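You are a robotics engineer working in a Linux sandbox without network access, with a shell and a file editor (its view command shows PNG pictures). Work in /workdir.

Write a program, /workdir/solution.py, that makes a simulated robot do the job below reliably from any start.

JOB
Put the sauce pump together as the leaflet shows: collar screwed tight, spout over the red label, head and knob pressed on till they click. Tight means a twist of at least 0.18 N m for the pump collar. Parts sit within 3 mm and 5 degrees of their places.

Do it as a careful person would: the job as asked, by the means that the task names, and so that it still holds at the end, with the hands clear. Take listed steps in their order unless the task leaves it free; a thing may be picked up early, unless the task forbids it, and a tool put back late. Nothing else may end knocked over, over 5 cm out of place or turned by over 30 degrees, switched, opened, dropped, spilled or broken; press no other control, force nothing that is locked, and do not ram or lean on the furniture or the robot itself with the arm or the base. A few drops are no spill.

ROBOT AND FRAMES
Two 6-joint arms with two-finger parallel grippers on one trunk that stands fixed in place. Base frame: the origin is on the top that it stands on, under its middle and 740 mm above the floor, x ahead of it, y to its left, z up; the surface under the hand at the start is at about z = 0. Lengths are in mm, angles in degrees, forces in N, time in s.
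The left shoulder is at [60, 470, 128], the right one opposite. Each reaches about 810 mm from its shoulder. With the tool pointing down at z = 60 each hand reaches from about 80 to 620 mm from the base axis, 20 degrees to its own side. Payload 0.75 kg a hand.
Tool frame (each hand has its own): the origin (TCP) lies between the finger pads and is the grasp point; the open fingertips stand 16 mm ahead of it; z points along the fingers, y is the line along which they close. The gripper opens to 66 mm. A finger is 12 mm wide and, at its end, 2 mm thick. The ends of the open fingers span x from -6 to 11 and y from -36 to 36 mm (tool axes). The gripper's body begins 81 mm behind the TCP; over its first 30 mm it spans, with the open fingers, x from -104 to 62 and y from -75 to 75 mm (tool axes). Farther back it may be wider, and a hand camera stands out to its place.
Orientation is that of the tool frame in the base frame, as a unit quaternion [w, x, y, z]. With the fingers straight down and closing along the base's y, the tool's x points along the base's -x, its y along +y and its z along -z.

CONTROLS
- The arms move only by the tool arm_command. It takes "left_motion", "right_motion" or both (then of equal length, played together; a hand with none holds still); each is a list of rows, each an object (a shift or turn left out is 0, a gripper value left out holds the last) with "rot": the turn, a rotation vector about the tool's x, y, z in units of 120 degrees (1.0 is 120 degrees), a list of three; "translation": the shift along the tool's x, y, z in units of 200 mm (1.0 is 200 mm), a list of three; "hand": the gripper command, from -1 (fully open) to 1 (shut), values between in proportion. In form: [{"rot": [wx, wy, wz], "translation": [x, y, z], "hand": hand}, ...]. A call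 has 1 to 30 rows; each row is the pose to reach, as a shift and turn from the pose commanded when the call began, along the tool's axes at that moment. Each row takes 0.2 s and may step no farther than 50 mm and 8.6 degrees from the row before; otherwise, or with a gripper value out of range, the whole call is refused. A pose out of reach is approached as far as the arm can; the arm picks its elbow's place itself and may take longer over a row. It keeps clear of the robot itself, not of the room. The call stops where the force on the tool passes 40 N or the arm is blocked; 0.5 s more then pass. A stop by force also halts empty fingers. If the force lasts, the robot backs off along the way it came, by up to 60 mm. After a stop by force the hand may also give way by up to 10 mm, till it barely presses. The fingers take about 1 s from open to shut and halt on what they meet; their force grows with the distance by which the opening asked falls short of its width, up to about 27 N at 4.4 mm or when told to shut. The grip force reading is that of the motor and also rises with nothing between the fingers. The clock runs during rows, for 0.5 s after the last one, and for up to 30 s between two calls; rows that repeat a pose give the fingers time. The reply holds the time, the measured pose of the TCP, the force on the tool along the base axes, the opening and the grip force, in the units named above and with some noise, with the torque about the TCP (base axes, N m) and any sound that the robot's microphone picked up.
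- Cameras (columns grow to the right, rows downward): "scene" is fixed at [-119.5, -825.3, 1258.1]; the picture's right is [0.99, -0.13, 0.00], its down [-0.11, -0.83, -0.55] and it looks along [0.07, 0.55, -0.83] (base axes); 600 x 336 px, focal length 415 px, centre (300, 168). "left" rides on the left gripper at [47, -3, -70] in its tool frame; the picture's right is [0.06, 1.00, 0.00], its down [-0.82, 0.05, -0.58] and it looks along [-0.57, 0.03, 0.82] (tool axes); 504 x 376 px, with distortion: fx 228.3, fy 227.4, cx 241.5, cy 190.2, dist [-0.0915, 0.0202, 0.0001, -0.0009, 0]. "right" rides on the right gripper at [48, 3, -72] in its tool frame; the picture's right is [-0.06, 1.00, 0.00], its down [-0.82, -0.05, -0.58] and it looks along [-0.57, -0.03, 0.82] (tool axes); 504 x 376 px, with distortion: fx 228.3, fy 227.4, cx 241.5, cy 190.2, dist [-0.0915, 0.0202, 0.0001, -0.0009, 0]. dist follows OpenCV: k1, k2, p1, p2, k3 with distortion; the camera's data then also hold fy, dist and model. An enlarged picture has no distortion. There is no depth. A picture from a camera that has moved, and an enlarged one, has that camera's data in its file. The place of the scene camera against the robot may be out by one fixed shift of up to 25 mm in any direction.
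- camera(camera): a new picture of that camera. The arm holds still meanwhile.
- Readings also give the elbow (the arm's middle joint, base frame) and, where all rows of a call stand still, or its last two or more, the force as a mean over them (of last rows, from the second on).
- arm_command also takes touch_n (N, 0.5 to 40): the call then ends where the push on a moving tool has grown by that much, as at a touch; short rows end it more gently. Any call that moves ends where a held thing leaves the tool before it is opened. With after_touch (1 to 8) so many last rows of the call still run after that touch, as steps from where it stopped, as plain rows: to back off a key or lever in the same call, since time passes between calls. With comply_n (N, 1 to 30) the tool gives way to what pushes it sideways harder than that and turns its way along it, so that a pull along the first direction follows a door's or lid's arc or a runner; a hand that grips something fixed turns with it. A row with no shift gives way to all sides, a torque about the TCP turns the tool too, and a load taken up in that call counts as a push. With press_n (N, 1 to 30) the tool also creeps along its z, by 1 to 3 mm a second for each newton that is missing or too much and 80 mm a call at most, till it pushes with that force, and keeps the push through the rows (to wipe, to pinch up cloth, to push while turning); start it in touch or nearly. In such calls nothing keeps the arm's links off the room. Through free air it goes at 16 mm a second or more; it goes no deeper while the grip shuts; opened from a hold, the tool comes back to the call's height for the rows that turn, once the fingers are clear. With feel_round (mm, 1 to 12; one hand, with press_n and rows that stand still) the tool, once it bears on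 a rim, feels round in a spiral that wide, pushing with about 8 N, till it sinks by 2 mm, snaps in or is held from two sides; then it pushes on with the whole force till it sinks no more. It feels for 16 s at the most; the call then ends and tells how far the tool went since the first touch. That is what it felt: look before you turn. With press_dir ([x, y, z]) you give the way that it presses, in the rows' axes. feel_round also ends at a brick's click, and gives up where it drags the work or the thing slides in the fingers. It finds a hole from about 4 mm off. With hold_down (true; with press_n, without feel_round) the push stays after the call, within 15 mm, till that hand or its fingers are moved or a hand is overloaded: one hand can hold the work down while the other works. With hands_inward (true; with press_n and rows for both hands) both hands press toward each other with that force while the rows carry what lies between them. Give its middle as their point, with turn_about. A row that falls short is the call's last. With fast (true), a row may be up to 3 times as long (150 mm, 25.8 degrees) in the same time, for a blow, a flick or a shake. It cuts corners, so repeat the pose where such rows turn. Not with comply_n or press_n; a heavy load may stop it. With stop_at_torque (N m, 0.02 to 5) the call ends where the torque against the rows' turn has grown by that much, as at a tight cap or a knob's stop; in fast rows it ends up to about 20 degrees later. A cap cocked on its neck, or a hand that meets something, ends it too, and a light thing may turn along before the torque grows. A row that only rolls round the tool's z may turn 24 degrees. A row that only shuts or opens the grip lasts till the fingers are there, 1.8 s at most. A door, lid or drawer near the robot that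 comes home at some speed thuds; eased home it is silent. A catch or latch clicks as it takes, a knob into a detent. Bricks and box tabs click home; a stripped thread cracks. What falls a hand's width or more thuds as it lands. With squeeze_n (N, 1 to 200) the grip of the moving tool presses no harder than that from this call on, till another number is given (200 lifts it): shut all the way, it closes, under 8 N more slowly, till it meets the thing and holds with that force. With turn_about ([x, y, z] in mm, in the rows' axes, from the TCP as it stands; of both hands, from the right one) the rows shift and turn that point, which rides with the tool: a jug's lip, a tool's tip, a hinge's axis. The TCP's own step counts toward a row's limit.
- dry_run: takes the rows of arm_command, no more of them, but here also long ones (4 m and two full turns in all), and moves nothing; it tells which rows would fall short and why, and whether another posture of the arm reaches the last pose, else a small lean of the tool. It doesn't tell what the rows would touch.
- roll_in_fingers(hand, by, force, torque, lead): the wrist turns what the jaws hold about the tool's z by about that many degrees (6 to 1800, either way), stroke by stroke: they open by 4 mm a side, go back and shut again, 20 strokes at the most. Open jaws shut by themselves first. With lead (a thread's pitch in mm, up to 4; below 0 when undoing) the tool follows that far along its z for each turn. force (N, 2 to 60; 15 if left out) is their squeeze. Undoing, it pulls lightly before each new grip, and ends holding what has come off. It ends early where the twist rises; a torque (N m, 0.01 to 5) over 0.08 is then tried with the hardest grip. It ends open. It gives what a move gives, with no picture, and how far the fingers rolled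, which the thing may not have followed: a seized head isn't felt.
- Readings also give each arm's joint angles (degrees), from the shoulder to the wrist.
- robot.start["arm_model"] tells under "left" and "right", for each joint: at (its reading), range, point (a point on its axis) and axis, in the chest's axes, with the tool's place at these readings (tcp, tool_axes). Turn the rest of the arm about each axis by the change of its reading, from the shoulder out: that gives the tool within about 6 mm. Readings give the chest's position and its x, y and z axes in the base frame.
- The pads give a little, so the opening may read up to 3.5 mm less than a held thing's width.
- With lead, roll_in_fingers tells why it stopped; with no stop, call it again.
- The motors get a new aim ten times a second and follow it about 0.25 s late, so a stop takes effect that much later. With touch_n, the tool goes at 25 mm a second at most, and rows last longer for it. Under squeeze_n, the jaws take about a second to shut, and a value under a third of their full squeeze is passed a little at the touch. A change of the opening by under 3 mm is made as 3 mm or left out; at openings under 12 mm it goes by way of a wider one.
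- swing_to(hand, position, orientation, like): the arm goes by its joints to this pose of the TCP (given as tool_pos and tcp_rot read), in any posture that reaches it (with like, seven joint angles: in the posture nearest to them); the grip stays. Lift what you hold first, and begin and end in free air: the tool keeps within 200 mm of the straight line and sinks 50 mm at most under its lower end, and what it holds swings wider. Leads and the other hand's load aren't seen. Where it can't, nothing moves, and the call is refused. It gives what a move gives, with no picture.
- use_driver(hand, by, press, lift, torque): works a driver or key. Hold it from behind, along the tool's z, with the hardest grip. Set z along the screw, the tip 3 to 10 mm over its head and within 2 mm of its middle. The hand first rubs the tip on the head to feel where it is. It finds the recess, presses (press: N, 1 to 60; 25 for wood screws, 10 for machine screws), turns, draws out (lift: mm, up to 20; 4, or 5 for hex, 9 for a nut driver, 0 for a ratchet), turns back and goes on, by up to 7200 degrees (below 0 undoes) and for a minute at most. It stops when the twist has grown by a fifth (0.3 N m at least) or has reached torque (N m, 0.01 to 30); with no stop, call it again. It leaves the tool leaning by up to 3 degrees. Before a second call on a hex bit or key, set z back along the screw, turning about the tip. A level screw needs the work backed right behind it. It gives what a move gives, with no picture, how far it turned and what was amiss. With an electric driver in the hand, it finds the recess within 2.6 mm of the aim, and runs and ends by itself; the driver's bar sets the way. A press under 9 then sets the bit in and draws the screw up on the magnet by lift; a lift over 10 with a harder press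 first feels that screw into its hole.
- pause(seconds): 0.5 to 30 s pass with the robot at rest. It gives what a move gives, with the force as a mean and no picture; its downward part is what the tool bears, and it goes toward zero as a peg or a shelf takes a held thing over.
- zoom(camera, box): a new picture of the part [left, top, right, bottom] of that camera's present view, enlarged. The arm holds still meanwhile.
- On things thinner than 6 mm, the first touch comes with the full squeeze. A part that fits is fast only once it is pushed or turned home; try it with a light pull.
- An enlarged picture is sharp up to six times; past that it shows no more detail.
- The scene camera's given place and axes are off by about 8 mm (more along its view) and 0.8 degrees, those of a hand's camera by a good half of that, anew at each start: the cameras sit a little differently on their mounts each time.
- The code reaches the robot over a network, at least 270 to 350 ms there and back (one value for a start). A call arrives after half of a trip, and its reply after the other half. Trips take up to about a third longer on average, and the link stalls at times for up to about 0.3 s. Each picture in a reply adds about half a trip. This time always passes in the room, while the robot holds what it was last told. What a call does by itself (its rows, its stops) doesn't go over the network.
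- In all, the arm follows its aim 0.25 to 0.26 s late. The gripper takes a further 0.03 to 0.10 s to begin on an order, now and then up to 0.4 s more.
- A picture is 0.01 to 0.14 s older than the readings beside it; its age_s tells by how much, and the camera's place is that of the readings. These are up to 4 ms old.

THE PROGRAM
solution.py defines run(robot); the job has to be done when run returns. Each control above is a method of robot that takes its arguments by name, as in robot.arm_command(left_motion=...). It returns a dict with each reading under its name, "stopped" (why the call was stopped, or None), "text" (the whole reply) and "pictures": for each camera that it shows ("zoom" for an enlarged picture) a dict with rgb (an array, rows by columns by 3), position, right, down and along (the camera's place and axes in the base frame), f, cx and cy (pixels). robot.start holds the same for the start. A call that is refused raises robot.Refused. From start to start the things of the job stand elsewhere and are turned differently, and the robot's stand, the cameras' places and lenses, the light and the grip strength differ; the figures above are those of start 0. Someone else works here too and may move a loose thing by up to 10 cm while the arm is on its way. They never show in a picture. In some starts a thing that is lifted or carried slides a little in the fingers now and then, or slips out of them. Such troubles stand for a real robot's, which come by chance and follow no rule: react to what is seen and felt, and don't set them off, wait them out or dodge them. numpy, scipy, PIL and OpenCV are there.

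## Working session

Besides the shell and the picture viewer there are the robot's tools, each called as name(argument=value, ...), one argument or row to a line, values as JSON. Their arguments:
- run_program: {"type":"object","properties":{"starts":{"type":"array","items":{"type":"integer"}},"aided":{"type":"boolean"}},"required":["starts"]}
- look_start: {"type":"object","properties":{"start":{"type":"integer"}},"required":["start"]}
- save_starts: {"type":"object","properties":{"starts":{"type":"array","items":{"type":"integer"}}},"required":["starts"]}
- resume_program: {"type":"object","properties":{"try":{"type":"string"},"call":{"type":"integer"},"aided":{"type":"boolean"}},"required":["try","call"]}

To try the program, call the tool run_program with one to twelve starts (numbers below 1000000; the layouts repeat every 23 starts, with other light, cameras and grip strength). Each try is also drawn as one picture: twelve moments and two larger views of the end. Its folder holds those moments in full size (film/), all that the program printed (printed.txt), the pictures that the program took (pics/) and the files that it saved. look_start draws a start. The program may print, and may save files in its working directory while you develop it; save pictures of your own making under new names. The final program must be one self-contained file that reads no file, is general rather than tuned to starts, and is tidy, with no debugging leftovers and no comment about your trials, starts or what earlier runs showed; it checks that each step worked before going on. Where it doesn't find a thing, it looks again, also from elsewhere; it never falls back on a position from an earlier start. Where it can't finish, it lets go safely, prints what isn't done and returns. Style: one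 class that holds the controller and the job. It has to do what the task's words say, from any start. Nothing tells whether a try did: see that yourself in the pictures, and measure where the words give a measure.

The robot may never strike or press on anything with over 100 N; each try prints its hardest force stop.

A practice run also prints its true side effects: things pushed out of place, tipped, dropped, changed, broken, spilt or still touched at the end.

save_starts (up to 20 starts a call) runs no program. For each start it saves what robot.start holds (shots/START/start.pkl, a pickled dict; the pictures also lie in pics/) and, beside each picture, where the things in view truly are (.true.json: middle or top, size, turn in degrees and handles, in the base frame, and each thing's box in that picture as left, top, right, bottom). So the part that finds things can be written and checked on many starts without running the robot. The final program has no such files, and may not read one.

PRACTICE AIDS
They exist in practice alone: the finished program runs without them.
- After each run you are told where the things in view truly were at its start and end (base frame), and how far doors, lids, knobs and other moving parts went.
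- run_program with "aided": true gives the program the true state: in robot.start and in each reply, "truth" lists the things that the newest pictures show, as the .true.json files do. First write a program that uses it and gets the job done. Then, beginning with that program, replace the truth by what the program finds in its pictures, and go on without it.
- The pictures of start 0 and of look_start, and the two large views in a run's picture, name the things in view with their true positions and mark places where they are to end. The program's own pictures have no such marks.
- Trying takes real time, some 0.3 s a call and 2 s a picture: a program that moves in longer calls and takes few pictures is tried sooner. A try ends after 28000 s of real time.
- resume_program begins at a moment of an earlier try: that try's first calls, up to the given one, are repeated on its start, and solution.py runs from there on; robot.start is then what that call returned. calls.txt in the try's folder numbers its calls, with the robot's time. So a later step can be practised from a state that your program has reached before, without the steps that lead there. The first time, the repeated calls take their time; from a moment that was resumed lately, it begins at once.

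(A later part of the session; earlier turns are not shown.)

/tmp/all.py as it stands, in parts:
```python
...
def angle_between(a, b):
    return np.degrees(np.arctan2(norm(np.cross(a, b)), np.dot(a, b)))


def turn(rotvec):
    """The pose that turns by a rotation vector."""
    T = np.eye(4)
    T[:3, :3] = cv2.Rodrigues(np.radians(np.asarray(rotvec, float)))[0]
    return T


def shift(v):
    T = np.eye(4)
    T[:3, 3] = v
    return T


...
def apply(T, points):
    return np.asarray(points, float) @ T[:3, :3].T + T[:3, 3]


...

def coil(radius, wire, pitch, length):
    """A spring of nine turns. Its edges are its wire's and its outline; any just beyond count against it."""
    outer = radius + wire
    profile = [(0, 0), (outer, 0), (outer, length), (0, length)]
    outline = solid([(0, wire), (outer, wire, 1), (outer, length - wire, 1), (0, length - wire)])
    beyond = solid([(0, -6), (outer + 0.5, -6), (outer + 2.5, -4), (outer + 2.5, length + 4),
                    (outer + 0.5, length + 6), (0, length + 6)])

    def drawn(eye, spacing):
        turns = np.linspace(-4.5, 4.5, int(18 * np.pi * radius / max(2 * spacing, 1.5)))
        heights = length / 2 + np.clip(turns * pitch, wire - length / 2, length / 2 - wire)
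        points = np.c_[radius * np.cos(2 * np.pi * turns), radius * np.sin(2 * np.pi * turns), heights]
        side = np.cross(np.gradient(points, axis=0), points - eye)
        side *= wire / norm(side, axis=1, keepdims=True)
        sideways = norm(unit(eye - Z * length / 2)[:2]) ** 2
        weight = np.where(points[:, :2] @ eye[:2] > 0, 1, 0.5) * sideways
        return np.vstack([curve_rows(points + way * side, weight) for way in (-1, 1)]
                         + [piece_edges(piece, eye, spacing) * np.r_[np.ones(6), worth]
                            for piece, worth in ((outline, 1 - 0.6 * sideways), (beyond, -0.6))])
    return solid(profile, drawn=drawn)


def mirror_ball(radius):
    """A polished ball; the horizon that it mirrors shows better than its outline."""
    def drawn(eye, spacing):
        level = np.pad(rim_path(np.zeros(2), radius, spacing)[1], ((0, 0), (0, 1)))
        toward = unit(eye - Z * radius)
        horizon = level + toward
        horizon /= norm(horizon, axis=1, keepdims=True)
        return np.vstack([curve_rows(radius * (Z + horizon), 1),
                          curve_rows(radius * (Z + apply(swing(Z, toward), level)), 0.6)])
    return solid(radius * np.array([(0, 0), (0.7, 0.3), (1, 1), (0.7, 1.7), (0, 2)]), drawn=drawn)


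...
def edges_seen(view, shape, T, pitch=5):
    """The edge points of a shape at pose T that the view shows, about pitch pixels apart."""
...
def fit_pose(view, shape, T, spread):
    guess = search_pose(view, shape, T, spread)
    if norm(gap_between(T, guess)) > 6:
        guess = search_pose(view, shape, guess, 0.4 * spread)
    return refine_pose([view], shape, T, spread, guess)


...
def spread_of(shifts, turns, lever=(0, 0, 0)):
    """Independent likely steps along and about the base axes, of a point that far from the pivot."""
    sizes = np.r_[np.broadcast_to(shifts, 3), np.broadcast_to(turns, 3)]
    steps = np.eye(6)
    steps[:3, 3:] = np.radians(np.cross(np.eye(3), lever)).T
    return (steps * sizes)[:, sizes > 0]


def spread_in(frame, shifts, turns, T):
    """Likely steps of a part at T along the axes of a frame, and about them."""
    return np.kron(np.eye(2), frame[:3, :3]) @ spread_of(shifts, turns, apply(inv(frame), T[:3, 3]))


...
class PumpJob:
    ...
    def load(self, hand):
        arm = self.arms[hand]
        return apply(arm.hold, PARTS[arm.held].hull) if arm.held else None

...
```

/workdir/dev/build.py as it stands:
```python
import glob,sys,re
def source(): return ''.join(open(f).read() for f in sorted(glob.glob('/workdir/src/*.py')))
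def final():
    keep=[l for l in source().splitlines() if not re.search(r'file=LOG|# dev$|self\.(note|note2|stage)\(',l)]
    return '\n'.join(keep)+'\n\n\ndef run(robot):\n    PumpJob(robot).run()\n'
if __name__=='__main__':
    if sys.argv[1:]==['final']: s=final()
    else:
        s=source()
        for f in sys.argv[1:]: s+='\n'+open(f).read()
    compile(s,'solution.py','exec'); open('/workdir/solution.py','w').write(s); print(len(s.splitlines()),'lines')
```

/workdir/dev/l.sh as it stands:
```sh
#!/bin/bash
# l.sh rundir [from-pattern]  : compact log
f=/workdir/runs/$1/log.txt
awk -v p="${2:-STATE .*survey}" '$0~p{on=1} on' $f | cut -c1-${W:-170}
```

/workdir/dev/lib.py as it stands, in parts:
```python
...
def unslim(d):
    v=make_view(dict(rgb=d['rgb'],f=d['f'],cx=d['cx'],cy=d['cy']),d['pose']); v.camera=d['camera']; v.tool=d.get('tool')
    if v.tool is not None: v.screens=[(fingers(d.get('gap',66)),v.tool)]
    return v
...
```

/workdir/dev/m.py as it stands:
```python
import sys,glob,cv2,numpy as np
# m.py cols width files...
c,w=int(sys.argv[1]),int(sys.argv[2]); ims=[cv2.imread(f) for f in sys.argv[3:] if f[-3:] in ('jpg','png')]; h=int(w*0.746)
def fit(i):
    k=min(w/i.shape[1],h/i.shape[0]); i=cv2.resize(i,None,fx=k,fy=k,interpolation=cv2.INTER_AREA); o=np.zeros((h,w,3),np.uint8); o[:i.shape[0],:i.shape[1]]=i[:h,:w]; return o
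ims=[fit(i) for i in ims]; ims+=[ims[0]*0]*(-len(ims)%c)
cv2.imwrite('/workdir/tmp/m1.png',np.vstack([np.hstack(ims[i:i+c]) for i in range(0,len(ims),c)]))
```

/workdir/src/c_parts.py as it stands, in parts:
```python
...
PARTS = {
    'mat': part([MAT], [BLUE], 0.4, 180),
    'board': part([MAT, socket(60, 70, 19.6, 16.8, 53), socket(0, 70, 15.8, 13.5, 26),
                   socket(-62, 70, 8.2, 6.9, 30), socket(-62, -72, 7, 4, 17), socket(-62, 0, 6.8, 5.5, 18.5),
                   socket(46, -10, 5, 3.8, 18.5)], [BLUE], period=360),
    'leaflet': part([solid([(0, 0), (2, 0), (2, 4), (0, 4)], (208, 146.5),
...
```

```bash
cd /workdir && export W=170; grep -E 'ERR|^off' runs/035_start72/log.txt | cut -c1-120; dev/l.sh 035_start72 'grip spring' | grep -v scene | head -64
```

```text
off [-3.9   2.54 -0.  ] yaw 0.9799732984978675
  ERR board [205.0, 120.0, 27.0] 0 [-1.2  1.7 -0.5] 0
  ERR lid [-206.0, -235.0, 23.0] 0 [ 1.6 -2.9 -0.2] 0
  ERR cylinder [320.0, -52.0, 64.0] 0 [0.1 1.5 0.3] 0
  ERR ball [212.0, 25.0, 23.0] 0 [-0.3  2.8 -0.1] 0
  ERR spring [46.0, 70.0, 31.0] 0 [-0.8  0.1 -0.5] 0
  ERR piston [189.0, 347.0, 43.0] 0 [-3.1  3.3  0. ] 0
  ERR collar [-78.0, -319.0, 21.0] 0 [ 1.8 -1.7 -0.1] 0
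  ERR ring [235.0, 63.0, 15.0] 0 [0.1 2.3 0. ] 0
  ERR head [266.0, 127.0, 28.0] 0 [-0.6  2.2 -0.3] 0
  ERR knob [-64.0, -146.0, 9.0] 0 [ 0.8 -1.1  0. ] 0
grip spring right (0, 54, 0) 44 0.97 
  fit 374 spring right 0.60/0.60 701 moved [-0.1  0.1 -1.5  0.1 -1.1  0.1] tilt 1.1 vs truth [-4.9  2.7 -2. ] 0
  fit 376 spring right 0.64/0.64 779 moved [-0.1 -0.8  0.1  0.3 -0.2  0.1] tilt 1.3 vs truth [-5.   1.9 -1.9] 0
  steer right 2 [2.1, 1.7]
  steer right 1.5 [0.8]
at grip [ 0.55  0.58 -0.06  0.04 -0.1  -0.07]
gap 22.6 24 25.0
  fit 382 spring right 0.56/0.56 654 moved [ 1.1  0.5  0.3  0.3 -1.  -0. ] tilt 2.5 vs truth [-5.   2.7 -2.4] 1
  fit 385 spring right 0.54/0.54 700 moved [-0.4 -0.5 -0.1 -0.3  0.6  0. ] tilt 0.8 vs truth [-3.8  2.7 -2.8] 2
  fit 386 cylinder right 0.56/0.56 146 moved [ 0.2 -0.1 -0.1 -0.  -0.  -0. ] tilt 0.0 vs truth [-4.   2.7 -0.1] 0
  fit 389 spring right 0.56/0.56 697 moved [-0.1 -0.1  0.1 -0.   0.1 -0. ] tilt 0.2 vs truth [-3.4  2.7 -3.3] 2
  steer right 0.9 [1.9, 1.3, 1.4, 1.2, 1.6, 1.7, 0.2]
  fit 397 spring right 0.52/0.52 692 moved [ 0.5  0.8 -0.1  1.2 -1.  -0. ] tilt 1.7 vs truth [-3.4  3.7 -2.8] 2
  steer right 0.9 [0.7]
  fit 399 spring right 0.45/0.45 705 moved [ 0.1  0.3 -0.1  0.7 -0.2 -0. ] tilt 0.5 vs truth [-3.3  3.  -3.6] 3
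  steer right 1.2 [3.3, 2.0, 2.6, 2.0, 1.6, 1.2]
  st h89 406 lag [-0.6 -1.4 -1.  -0.1  0.1 -0.1] F [-0.5, -2.2, -1.5] M [0.12, 0.07, -0.03] gap 22.6  []
  st h83 410 lag [ 0.2  0.6  3.9  0.8  0.1 -0.2] F [-0.4, -0.7, 1.8] M [0.08, 0.06, 0.02] gap 22.6  []
  st h77 414 lag [ 0.9  0.9  9.   1.8 -0.2 -0.3] F [0.8, -1.0, 6.5] M [0.17, 0.2, -0.02] gap 22.6  []
  fit 415 spring right 0.37/0.37 676 moved [ 0.1  0.9  0.1  0.5 -0.1 -0. ] tilt 2.3 vs truth [-2.8  6.6 -4. ] 8
  fit 423 cylinder right 0.71/0.71 146 moved [ 0.2 -0.6 -0.1 -0.  -0.   0. ] tilt 0.0 vs truth [-3.8  2.1 -0.1] 0
  fit 424 spring right 0.24/0.24 233 moved [-0.6  1.5 11.1  0.   0.   0. ] tilt 0.0 vs truth [-10.4  -8.4 -69.9] 32
  fit 457 spring left 0.06/0.00 615 moved [-0.7 -0.6 -0.   0.  -0.  -1.3] tilt 90.0 vs truth [ 379.7  527.2 -159.6] 32
look [ 280. -120.    0.] right ['spring']
look [  60. -140.    0.] right ['spring']
look [120.   0.   0.] left ['spring']
look [260.  20.   0.] left ['spring']
cpu 207 mem 410
STATE 482_spring call 482
  TRUE spring ([93.0, -99.0, 171.0], [138.0, 204.0], 66.0, 32)
  TRUE crock ([88.0, -111.0, 60.0], [0.0, 120.0], 50.0, 0)
grip piston left (30, 64, 0) 34 0.77 
  fit 488 piston left 0.84/0.84 163 moved [-0.7 -1.9  0.5 -0.  -0.1  0. ] tilt 0.1 vs truth [-7.7  4.   0.5] 0
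  fit 490 piston left 0.84/0.84 178 moved [-0.2 -0.1  0.   0.1  0.   0. ] tilt 0.1 vs truth [-7.8  3.8  0.5] 0
  steer left 2 [1.8]
  steer left 1.5 [0.7]
at grip [-0.63 -0.1  -0.97  0.15  0.09 -0.34]
gap 12.6 14 24.8
  fit 495 piston left 0.79/0.79 151 moved [ 0.1 -0.1  0.   0.3 -0.1  0.1] tilt 0.1 vs truth [-7.   4.1  1.3] 0
  fit 499 piston left 0.65/0.65 161 moved [ 0.1  0.   0.  -0.  -0.1 -0. ] tilt 0.7 vs truth [-3.3  2.7 -1.2] 1
  fit 500 cylinder left 0.50/0.50 80 moved [-0.6  0.8 -0.1  0.   0.   0. ] tilt 0.0 vs truth [-4.5  3.  -0.1] 0
  fit 503 piston left 0.64/0.64 161 moved [ 0.   0.1 -0.  -0.  -0.1 -0. ] tilt 0.3 vs truth [-3.8  2.8 -1.3] 0
  steer left 0.9 [5.5, 11.4, 17.0]
TROUBLE the left hand does not get to its place 
cpu 210 mem 410
STATE 506_trouble call 506
  fit 512 piston left 0.54/0.54 139 moved [  1.4  -7.6   1.2 -19.9  -3.7   0.5] tilt 20.2 vs truth [-3.9  1.6 -1.9] 21
  fit 513 cylinder left 0.85/0.85 82 moved [ 0.4  0.2 -1.6  0.3  0.1  0. ] tilt 0.3 vs truth [-3.   3.2 -1.6] 0
  fit 516 piston left 0.70/0.70 173 moved [-0.1  0.1  0.2 -0.2  0.1  0. ] tilt 0.6 vs truth [-4.2  3.3 -1.2] 1
  SHORT left hand out of reach, approached as far as the arm can: row 1 (row 1: the arm is stretched; short by 7.0 mm and 0.0 degrees)
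  steer left 0.9 [21.5, 20.7, 21.2]
TROUBLE the left hand does not get to its place 
cpu 211 mem 410
STATE 519_trouble call 519
  dry left hand would fall short: row 6 (row 6: the arm is stretched; short by 13.0 mm and 1.0 degrees; another posture of the arm reaches the last pose)
  SHORT left hand out of reach, approached as far as the arm can: row 9 (row 9: the arm is stretched; short by 9.0 mm and 2.0 degrees)
  fit 526 piston left 0.70/0.70 174 moved [0.  0.4 0.2 0.6 0.2 0. ] tilt 13.2 vs truth [-5.   2.5 -1.5] 13
  fit 527 cylinder left 0.87/0.87 114 moved [-0.9  0.7 -1.5  0.4 -0.  -0. ] tilt 0.4 vs truth [-3.8  3.6 -1.5] 0
  fit 530 piston left 0.66/0.66 171 moved [ 0.1 -0.   0.1 -0.   0.   0. ] tilt 0.6 vs truth [-4.4  2.7 -1.1] 1
  steer left 0.9 [27.7, 27.1, 28.5]
TROUBLE the left hand does not get to its place 
cpu 212 mem 410
STATE 533_trouble call 533
  SHORT left hand out of reach, approached as far as the arm can: row 4 (row 4: the arm is stretched; short by 7.0 mm and 0.0 degrees)
```

```bash
cd /workdir && python3 dev/m.py 3 504 runs/035_start72/fits/0389*.jpg runs/035_start72/fits/0399*.jpg runs/035_start72/fits/0415*.jpg runs/035_start72/fits/0423*.jpg runs/035_start72/fits/0424*.jpg runs/035_start72/fits/0500*.jpg
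```

```text
(no output)
```

View /workdir/tmp/m1.png

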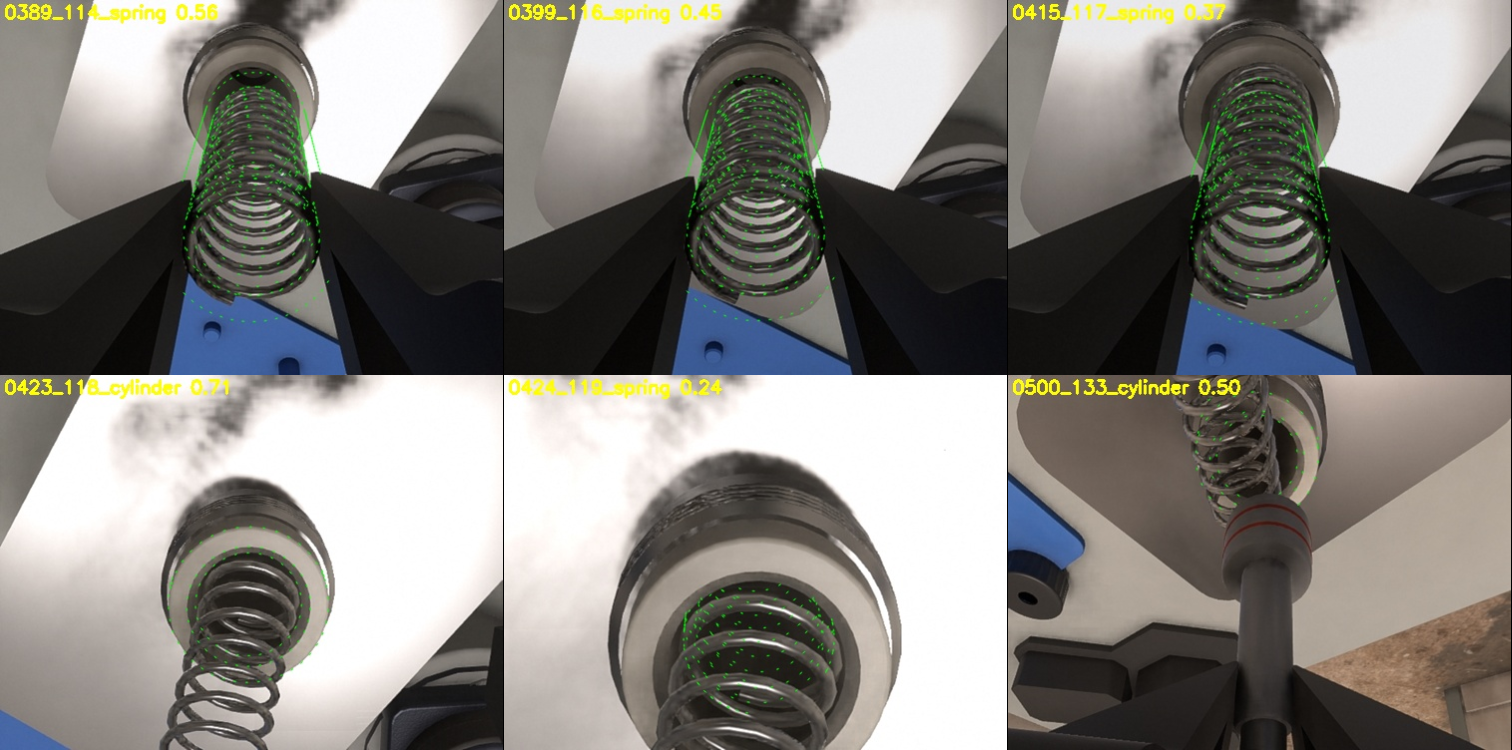

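```bash
cd /workdir && export W=150; for s in 63 64; do grep -A4 'grip spring' runs/035_start$s/log.txt | cut -c1-140; done; ls runs/035_start63/fits/*spring*.jpg runs/035_start64/fits/*spring*.jpg | tail -12 | tr '\n' ' '; echo; for f in runs/03[45]*/log.txt; do for n in spring piston collar ring; do awk -v n=$n '/^grip /{on=($2==n)} on&&/st h/{l=$0} /^inspect|^STATE/{if(on&&l){split(l,a,"[][]"); split(a[1],b," "); split(a[2],c," "); printf "%s %s %s; ",n,b[2],c[3]; l=""}}' $f; done; echo; done
```

```text
grip spring left (75, 54, 0) 44 0.57 
  fit 329 spring left 0.43/0.43 526 moved [ 1.  -1.  -0.1 -0.1 -0.1  0.1] tilt 89.9 vs truth [ 1.2 -0.7 -0.6] 90
  fit 331 spring left 0.44/0.44 541 moved [ 0.1 -0.  -0.  -0.  -0.   0.3] tilt 89.8 vs truth [ 1.3 -0.7 -0.6] 90
  steer left 2 [2.7, 2.2, 1.1]
  steer left 1.5 [2.7, 2.8, 2.0, 0.6]
grip spring left (-60, 54, 0) 44 0.61 
  fit 264 spring left 0.56/0.56 626 moved [-1.4 -1.2 -0.1  0.  -0.   0.3] tilt 90.1 vs truth [-2.6 -5.6 -0.2] 90
  fit 266 spring left 0.52/0.52 732 moved [ 0.   0.1  0.   0.  -0.   0. ] tilt 90.0 vs truth [-2.5 -5.5 -0.2] 90
  steer left 2 [2.0, 2.5, 2.2, 1.8]
  steer left 1.5 [1.2]
runs/035_start64/fits/0112_026_spring.jpg runs/035_start64/fits/0113_027_spring.jpg runs/035_start64/fits/0264_058_spring.jpg runs/035_start64/fits/0266_059_spring.jpg runs/035_start64/fits/0274_060_spring.jpg runs/035_start64/fits/0278_061_spring.jpg runs/035_start64/fits/0282_063_spring.jpg runs/035_start64/fits/0284_064_spring.jpg runs/035_start64/fits/0286_065_spring.jpg runs/035_start64/fits/0288_066_spring.jpg runs/035_start64/fits/0300_067_spring.jpg runs/035_start64/fits/0309_069_spring.jpg 
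spring h49 1.; piston h-4 1.1; 

spring h49 -0.5; piston h4 -0.8; collar h4 3.9; ring h19 8.2; 
spring h49 1.3; piston h-4 4.6; collar h4 4.4; ring h19 8.4; 
spring h49 2.8; piston h-4 5.4; collar h4 4.3; ring h-4 5.5; 
spring h49 -0.1; piston h-4 4.9; collar h4 3.8; ring h13 10.1; 
spring h50 -1.4; piston h-4 3.7; collar h4 4.6; ring h-4 6.2; 
spring h50 -0.3; piston h-4 5.4; collar h4 4.1; ring h-4 5.3; 
spring h50 -0.9; piston h-4 5.2; collar h4 3.7; 
spring h49 -1.7; piston h-4 4.7; collar h4 4.3; ring h-4 4.8; 
spring h49 0.9; piston h-4 5.4; collar h4 4.5; ring h-4 6.5; 
spring h49 2.3; piston h-4 4.2; collar h4 4.2; ring h-4 5.5; 
spring h49 -1.9; piston h-4 5.7; collar h4 4.5; ring h-4 5.9; 
spring h50 1.1; piston h-4 5.; collar h4 4.6; ring h7 7.6; 
spring h50 0.3; 
spring h77 10.8; spring h50 -3.7; piston h-4 4.8; collar h4 3.7; ring h13 7.9; 
spring h77 9.; piston h-4 1.; 
```

```bash
cd /workdir && cat > tmp/s1.py <<'E'
import sys; sys.path.insert(0,'dev')
from lib import *
ims=[]
for f in sys.argv[1:]:
    d,name,T,pose,poses,t=pickle.load(open(glob.glob(f)[0],'rb')); v=unslim(d)
    th=PARTS['spring']; best=max(((fit_pose(v,th.shape,pose@turn(Z*p),spread_of(1,1)),p) for p in range(0,360,20)),key=lambda x:x[0].seen)
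    print(best[1],best[0].seen)
    e=edges_seen(v,th.shape,best[0].pose,2); k=2
    im=cv2.resize(v.rgb[...,::-1].copy(),None,fx=k,fy=k,interpolation=cv2.INTER_CUBIC)
    for p,w in zip(e.pixels,e.weights):
        if w>0: cv2.circle(im,tuple(((p+.5)*k-.5).round().astype(int)),1,(0,255,0),-1)
    cv2.imwrite(f'tmp/sp{len(ims)}.png',im); ims.append(f'tmp/sp{len(ims)}.png')
E
python3 tmp/s1.py 'runs/035_start64/fits/0266*pkl' 'runs/035_start63/fits/0331*pkl' && python3 dev/m.py 2 1008 tmp/sp0.png tmp/sp1.png
```

```text
80 0.5286191565567443
340 0.4524617331898252
```

View /workdir/tmp/m1.png

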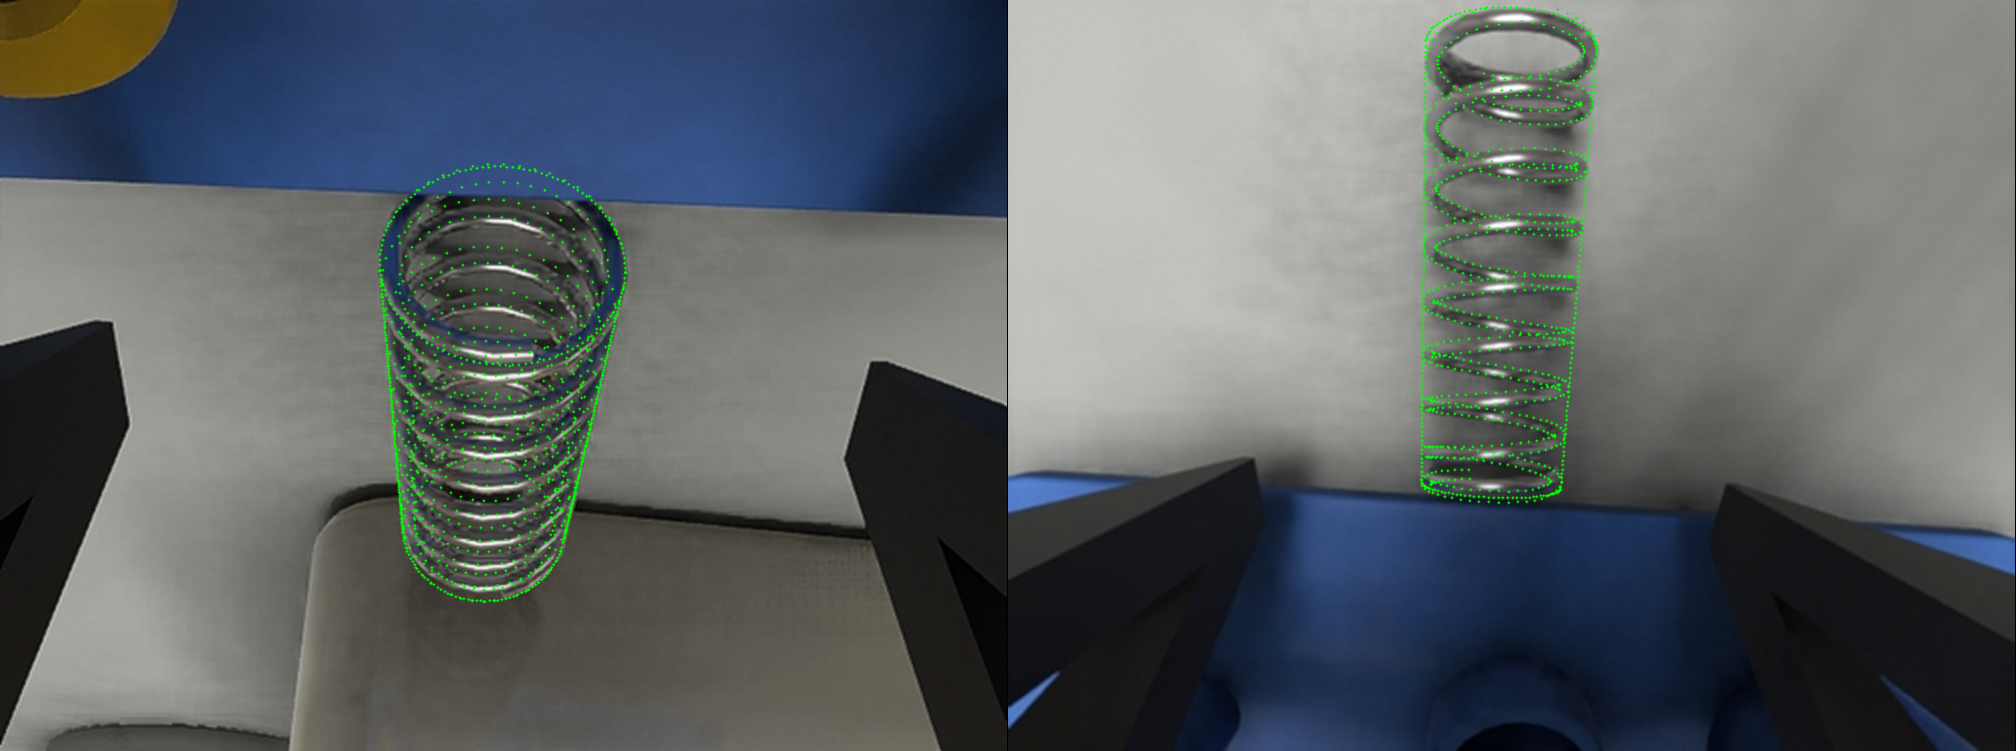

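```bash
cd /workdir && cat > tmp/s2.py <<'E'
import sys,time; sys.path.insert(0,'dev')
import build
src=build.source()
from lib import *
def mk(turns,pitch,wire=0.85,radius=11):
    g=dict(globals()); i=src.index('def coil('); j=src.index('def mirror_ball')
    exec(src[i:j].replace('np.linspace(-4.5, 4.5,',f'np.linspace(-{turns/2}, {turns/2},'),g); return [g['coil'](radius,wire,pitch,62)]
items=[]
for f in sorted(glob.glob('runs/03[45]*/fits/*spring.pkl')):
    d,name,T,pose,poses,t=pickle.load(open(f,'rb'))
    if d['camera']=='scene' or not t or t['tilt']>4: continue
    m=apply(pose,Z*31)-t['centre']
    if norm(m)>10 or abs(t['centre'][2]-90)<1: continue
    items.append((f,d,shift(-Z*m[2])@pose,t))
items=items[::4]; print(len(items))
for label,shape,ph in (('old',mk(9,7.6),90),('old30',mk(9,7.6),30),('8 30',mk(8,7.6),30),('8b 30',mk(8,7.5),30),('8.5',mk(8.5,7.6),30)):
    out=[]; t0=time.time()
    for f,d,T,t in items:
        v=unslim(d); fr=shift(apply(T,Z*54))
        fit=max((fit_pose(v,shape,T@turn(Z*p),spread_in(fr,[1,1,2],[2,2,1],T)) for p in range(0,360,ph)),key=lambda x:x.seen)
        out.append((fit.seen,apply(fit.pose,Z*31)[2]-t['centre'][2],angle_between(Z,fit.pose[:3,2])-t['tilt']))
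    out=np.array(out); print(label,out.mean(0),out.std(0),round((time.time()-t0)/len(items),1))
E
python3 tmp/s2.py
```

```text
30
old [ 0.53 -0.86  0.58] [0.08 1.1  1.34] 0.3
old30 [ 0.53 -1.    0.56] [0.08 1.04 1.29] 0.8
8 30 [ 0.53 -1.12  0.63] [0.08 0.79 1.4 ] 0.7
8b 30 [ 0.53 -1.04  0.7 ] [0.08 0.78 1.42] 0.8
8.5 [ 0.53 -1.06  0.61] [0.08 0.89 1.39] 0.7
```

```bash
cd /workdir && export W=160; dev/l.sh 035_start56 'grip head' | grep -v -E 'cpu|STATE' | head -30; dev/l.sh 035_start63 'grip head' | grep -v -E 'cpu|STATE' | head -28;  python3 dev/m.py 3 504 $(ls runs/035_start56/fits/06[3-7]*head.jpg | head -4) $(ls runs/035_start63/fits/06[8-9]*head.jpg | head -2)
```

```text
grip head left (60, 38.5, 0) 30 0.52 
  fit 633 head left 0.70/0.70 227 moved [-0.3 -0.9  0.5 -0.1 -0.  -0.6] tilt 90.0 vs truth [-4.8 -0.3  0.9] 90
  fit 635 head left 0.68/0.68 249 moved [-0.2  0.3  0.7  0.1 -0.1  0.1] tilt 89.9 vs truth [-4.9 -0.   1.6] 90
  steer left 2 [1.8]
  steer left 1.5 [0.5]
at grip [-0.09 -0.46  0.51  0.01  0.03  0.05]
gap 0.0 10 25.9
TROUBLE the fingers missed the head 
grip head left (45, 38.5, 0) 30 0.5 
  fit 649 head left 0.70/0.70 203 moved [-4.2  4.6 -0.3 -0.   0.1 -4.5] tilt 90.0 vs truth [-5.1 -0.4  1.4] 90
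  fit 651 head left 0.72/0.72 219 moved [ 0.1  0.2  0.1  0.   0.1 -0.2] tilt 90.0 vs truth [-5.  -0.1  1.5] 90
  steer left 2 [0.7]
  steer left 1.5 [1.1]
at grip [-0.73 -0.02 -2.08  0.05  0.13 -0.27]
gap 26.3 10 33.1
TROUBLE the fingers missed the head 
grip head left (-60, 38.5, 0) 30 0.58 
  fit 665 head left 0.71/0.71 267 moved [ 1.2 -0.2  0.1  0.2 -0.2 -0.2] tilt 90.0 vs truth [-3.8 -0.4  1.6] 90
  fit 667 head left 0.73/0.73 301 moved [-0.4  0.1 -0.1  0.  -0.1  0.1] tilt 90.0 vs truth [-4.2 -0.2  1.6] 90
  steer left 2 [0.6]
  steer left 1.5 [1.6, 1.2]
at grip [ 0.25 -0.99 -1.72  0.01  0.24 -0.  ]
gap 26.3 10 33.3
TROUBLE the fingers missed the head 
grip head left (45, 38.5, 0) 30 0.69 
  fit 681 head left 0.74/0.74 219 moved [ 0.3  2.4  0.1 -0.1  0.1  0.3] tilt 90.0 vs truth [-4.9  0.1  1.6] 90
  fit 683 head left 0.73/0.73 240 moved [ 0.1 -0.2 -0.1 -0.1  0.1  0. ] tilt 90.0 vs truth [-4.9 -0.1  1.6] 90
  steer left 2 [1.1]
  steer left 1.5 [0.6]
at grip [-0.42  0.43  0.44  0.02 -0.2  -0.01]
grip head right (-45, 38.5, 0) 30 0.48 
  fit 678 head right 0.76/0.76 279 moved [-1.8 -1.2 -1.2 -0.1 -0.3 -0.3] tilt 90.0 vs truth [-0.5  0.4 -0.7] 90
  fit 680 head right 0.70/0.70 309 moved [ 0.  -0.7 -0.6 -0.  -0.  -0.1] tilt 90.0 vs truth [-0.5 -0.3 -1.3] 90
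  steer right 2 [4.7, 0.7]
  steer right 1.5 [2.6, 1.6, 1.9, 2.8, 0.9]
at grip [-0.74  0.2   1.    0.05  0.26  0.3 ]
gap 26.0 10 33.6
TROUBLE the fingers missed the head 
grip head right (-45, 38.5, 0) 30 0.54 
  fit 702 head right 0.75/0.75 277 moved [ 1.8  0.3  0.3  0.  -0.1  0.6] tilt 90.1 vs truth [-0.7  1.  -1. ] 90
  fit 704 head right 0.73/0.73 308 moved [-0.  -0.2  0.2  0.1  0.1  0.2] tilt 90.2 vs truth [-0.7  0.8 -0.8] 90
  steer right 2 [5.7, 1.3]
  steer right 1.5 [1.8, 2.0, 0.8]
at grip [ 0.62 -0.03  1.15  0.2   0.01 -0.11]
gap 26.2 10 32.8
TROUBLE the fingers missed the head 
grip head left (60, 38.5, 0) 30 0.58 
  fit 723 head left 0.75/0.75 214 moved [ 1.6  0.5  0.8  0.   0.  -1.1] tilt 90.2 vs truth [0.9 1.3 0. ] 90
  fit 725 head left 0.76/0.76 237 moved [-0.1 -0.3  0.5 -0.1 -0.   0.1] tilt 90.1 vs truth [0.8 1.  0.5] 90
  steer left 2 [2.4, 0.9]
  steer left 1.5 [0.4]
at grip [ 0.43  0.11  0.01 -0.1  -0.13  0.11]
gap 8.4 10 33.0
  fit 731 head left 0.73/0.73 239 moved [ 1.2  1.2  0.6  0.3  0.1 -0.6] tilt 90.5 vs truth [1.  0.2 0.9] 90
  fit 734 head left 0.71/0.71 237 moved [ 0.2 -0.  -0.1 -0.6 -0.5  0.5] tilt 0.9 vs truth [1.1 0.2 0.6] 0
  fit 735 piston left 0.79/0.79 41 moved [ 0.4 -0.8  0.2  0.  -0.   0. ] tilt 0.0 vs truth [ 1.  -1.5  0.2] 0
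  fit 739 head left 0.73/0.73 238 moved [-0.  -0.  -0.1 -0.3 -0.1  0.1] tilt 0.3 vs truth [1.3 0.1 1.5] 1
  steer left 0.9 [1.4, 1.8, 1.0, 0.6]
```

View /workdir/tmp/m1.png

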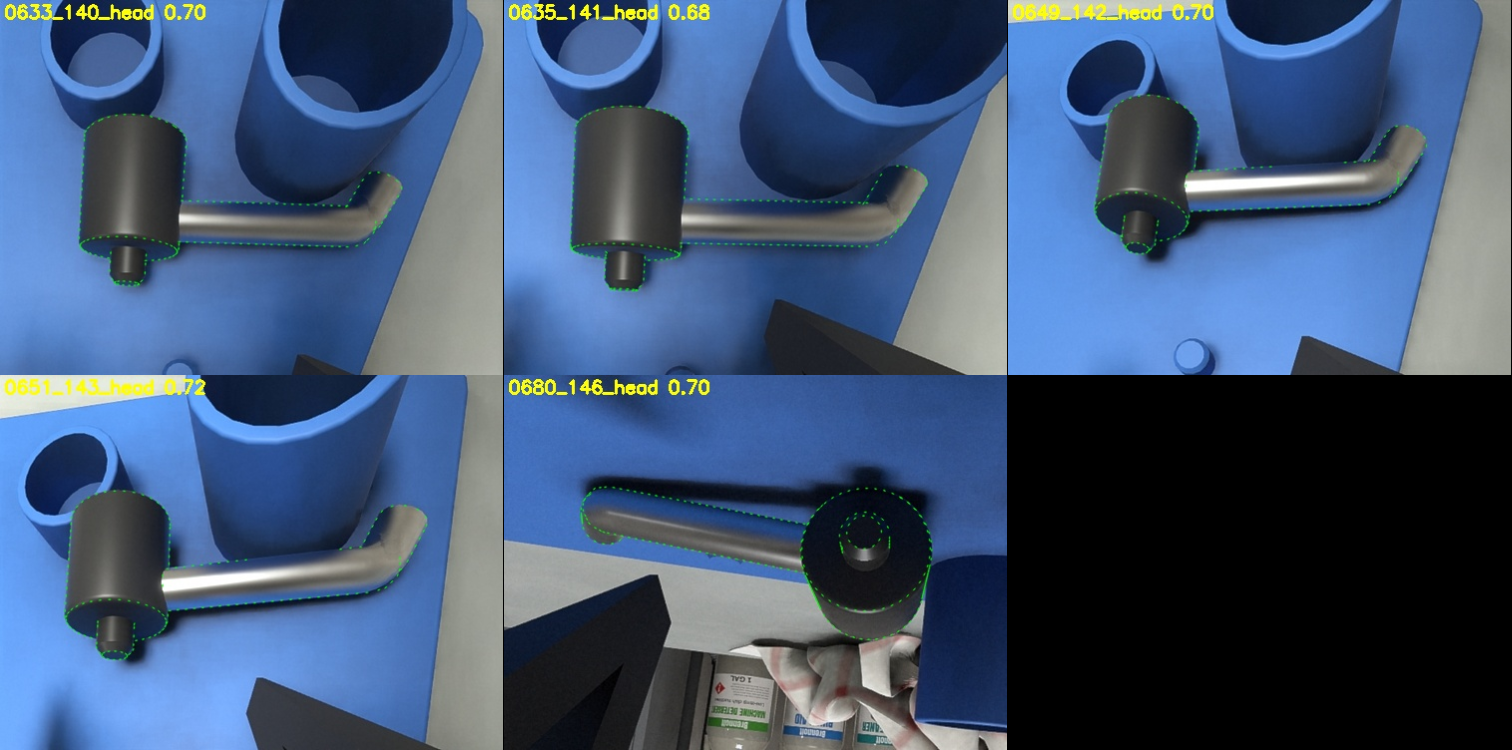

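```bash
cd /workdir && ls && wc -l src/*.py
```

```text
dev
pics
runs
shots
solution.py
src
start0
tmp
tools_mont.py
    86 src/a_geometry.py
   213 src/b_shapes.py
    96 src/c_parts.py
   305 src/d_vision.py
   142 src/e_arm.py
   282 src/m_motion.py
   425 src/n_looking.py
   168 src/o_planning.py
   252 src/p_handling.py
   129 src/q_job.py
  2098 total
```

```bash
cd /workdir && cat src/q_job.py
```

```text
    # ------------------------------------------------------------ the job

    def inspect(self, name):
        """Sees whether a part, which may have slid down since, is on its mate; tells how far above its seat."""
        thing = PARTS[name]
        beneath = 'crock' if name == 'lid' else 'lid'
        hand = self.look_closely(name, beneath, axes=3, leans=(0, 20, 40))
        self.see_pump(hand, beneath)
        fall = max(0, self.places[name][2, 3] - thing.loose)
        fit = max((self.examine(hand, name, T, spread_in(T, [0.7, 0.7, 2.5], [0.5, 0.5, 2], T), spread_in(T, [3, 3, 6], 5, T))
                   for drop in np.linspace(fall, 0, int(fall / 7 + 1.5)) for T in [shift(-drop * Z) @ self.places[name]]),
                  key=lambda fit: fit.score)
        off = fit.pose[:3, 3] - self.seat(name)[:3, 3]
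        print('inspect', name, off.round(1), round(angle_between(Z, fit.pose[:3, 2]), 1), file=LOG)
        if fit.score < SURE:
            raise Trouble(f'the {name} is not to be seen on the {thing.mate}', name if self.failures else None)
        if norm(off[:2]) > 5 or angle_between(Z, fit.pose[:3, 2]) > 10 or name == 'lid' and off[2] > 2.5:
            self.mounted.remove(name)
            self.places[name] = fit.pose
            raise Trouble(f'the {name} does not sit on the {thing.mate}')
        self.places[name] = shift(Z * off[2]) @ self.seat(name) @ turn(Z * self.spin_of(fit.pose))
        return off[2]

    def look_down_bore(self, name):
        """Makes sure that a part is in the cylinder: it shows there, or else nowhere else."""
        mouth = self.seat('cylinder')[:3, 3] + Z * PARTS['cylinder'].face[0]
        hand = self.stand_off(mouth, 130, lambda hand, T: 1, [-20])
        self.places[name] = self.seat(name)
        if hand:
            self.see_pump(hand, 'cylinder')
            if self.examine(hand, name, self.places[name], spread_of([0.5, 0.5, 2], 0), ignoring=['lid']).score > GLIMPSE[name]:
                return
        del self.places[name]
        self.last_seen[name] = mouth
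        self.find([name], 4)
        if name in self.places:
            self.mounted.remove(name)
            raise Trouble(f'the {name} has fallen beside the cylinder')
        self.places[name] = self.seat(name)

    def finish(self, name):
        """Brings a part that is on its mate home, and makes sure of it."""
        if name in INSIDE:
            return self.look_down_bore(name)
        high = self.inspect(name)
        if name == 'collar':
            self.screw()
            high = self.inspect(name)
        elif high > 1.5 and name != 'lid' or name in CLICKING and name not in self.clicked:
            self.press(name)
            high = self.inspect(name)
        if high > (3 if self.failures else 2.2):
            raise Trouble(f'the {name} is not home')
        if name in CLICKING and name not in self.clicked and self.failures < 2:
            raise Trouble(f'the {name} has not clicked')
        self.places[name][2, 3] = PARTS[name].seat
        if name in CLICKING:
            self.point_spout()

    def fit_in(self):
        """Does what is left to do for the part whose turn it is."""
        name = self.step
        if name not in self.mounted:
            hand = self.holder()
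            if hand and self.failures in (3, 5):
                hand = self.set_down(hand)
            if not hand and name not in self.places:
                self.find([name], 10)
                if name not in self.places:
                    self.dropped.add(name)
                    raise Trouble(f'the {name} is nowhere to be seen')
            self.put(hand or self.fetch(name))
        self.finish(name)

    def holder(self):
        return next((hand for hand, arm in self.arms.items() if arm.held), None)

    def recover(self, trouble):
        """Brings the hands clear and what is known up to date after a step has gone wrong."""
        for hand, arm in self.arms.items():
            self.set_gap(hand, 0 if arm.held else min(arm.gap + 10, OPENING))
            if arm.held and arm.gap < 4:
                self.dropped.add(arm.held)
                self.last_seen[arm.held], arm.held = self.tool(hand)[:3, 3], None
                self.set_gap(hand, OPENING)
            if self.room(hand, arm.q, self.obstacles(), load=self.load(hand)) < 10:
                self.glide(hand, shift(30 * Z) @ self.tool(hand) if arm.held else self.tool(hand) @ shift(-30 * Z))
        lost = getattr(trouble, 'lost', None)
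        if lost in STEPS and lost in self.places:
            self.last_seen[lost] = self.places.pop(lost)[:3, 3]
            self.mounted = [name for name in self.mounted if name != lost]
        if lost:
            self.find_bases_again()

    def attempt(self, action, step=None):
        """Tries an action some times, setting right in between what has gone wrong. Tells whether it worked."""
        self.step, trouble = step, None
        for self.failures in range(7):
            try:
                if trouble:
                    self.recover(trouble)
                action()
                self.stage(step or action.__name__)
                return True
            except (Trouble, ValueError, self.robot.Refused) as error:
                trouble = error
                print('TROUBLE', error, '' if isinstance(error, Trouble) else __import__('traceback').format_exc()[-900:], file=LOG)
                self.stage('trouble')
        print(f'Given up: {trouble}.')
        return False

    def survey(self):
        self.find_label(self.calibrate())
        self.find(STEPS)

    def clear_away(self):
        if self.holder():
            self.set_down(self.holder())
        for hand in HANDS:
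            self.rest(hand)

    def run(self):
        to_do = list(STEPS)
        if self.attempt(self.survey):
            while to_do and self.attempt(self.fit_in, to_do[0]):
                del to_do[0]
        self.attempt(self.clear_away)
        print('Not done: ' + ', '.join(to_do) if to_do else 'The pump is put together.')
```

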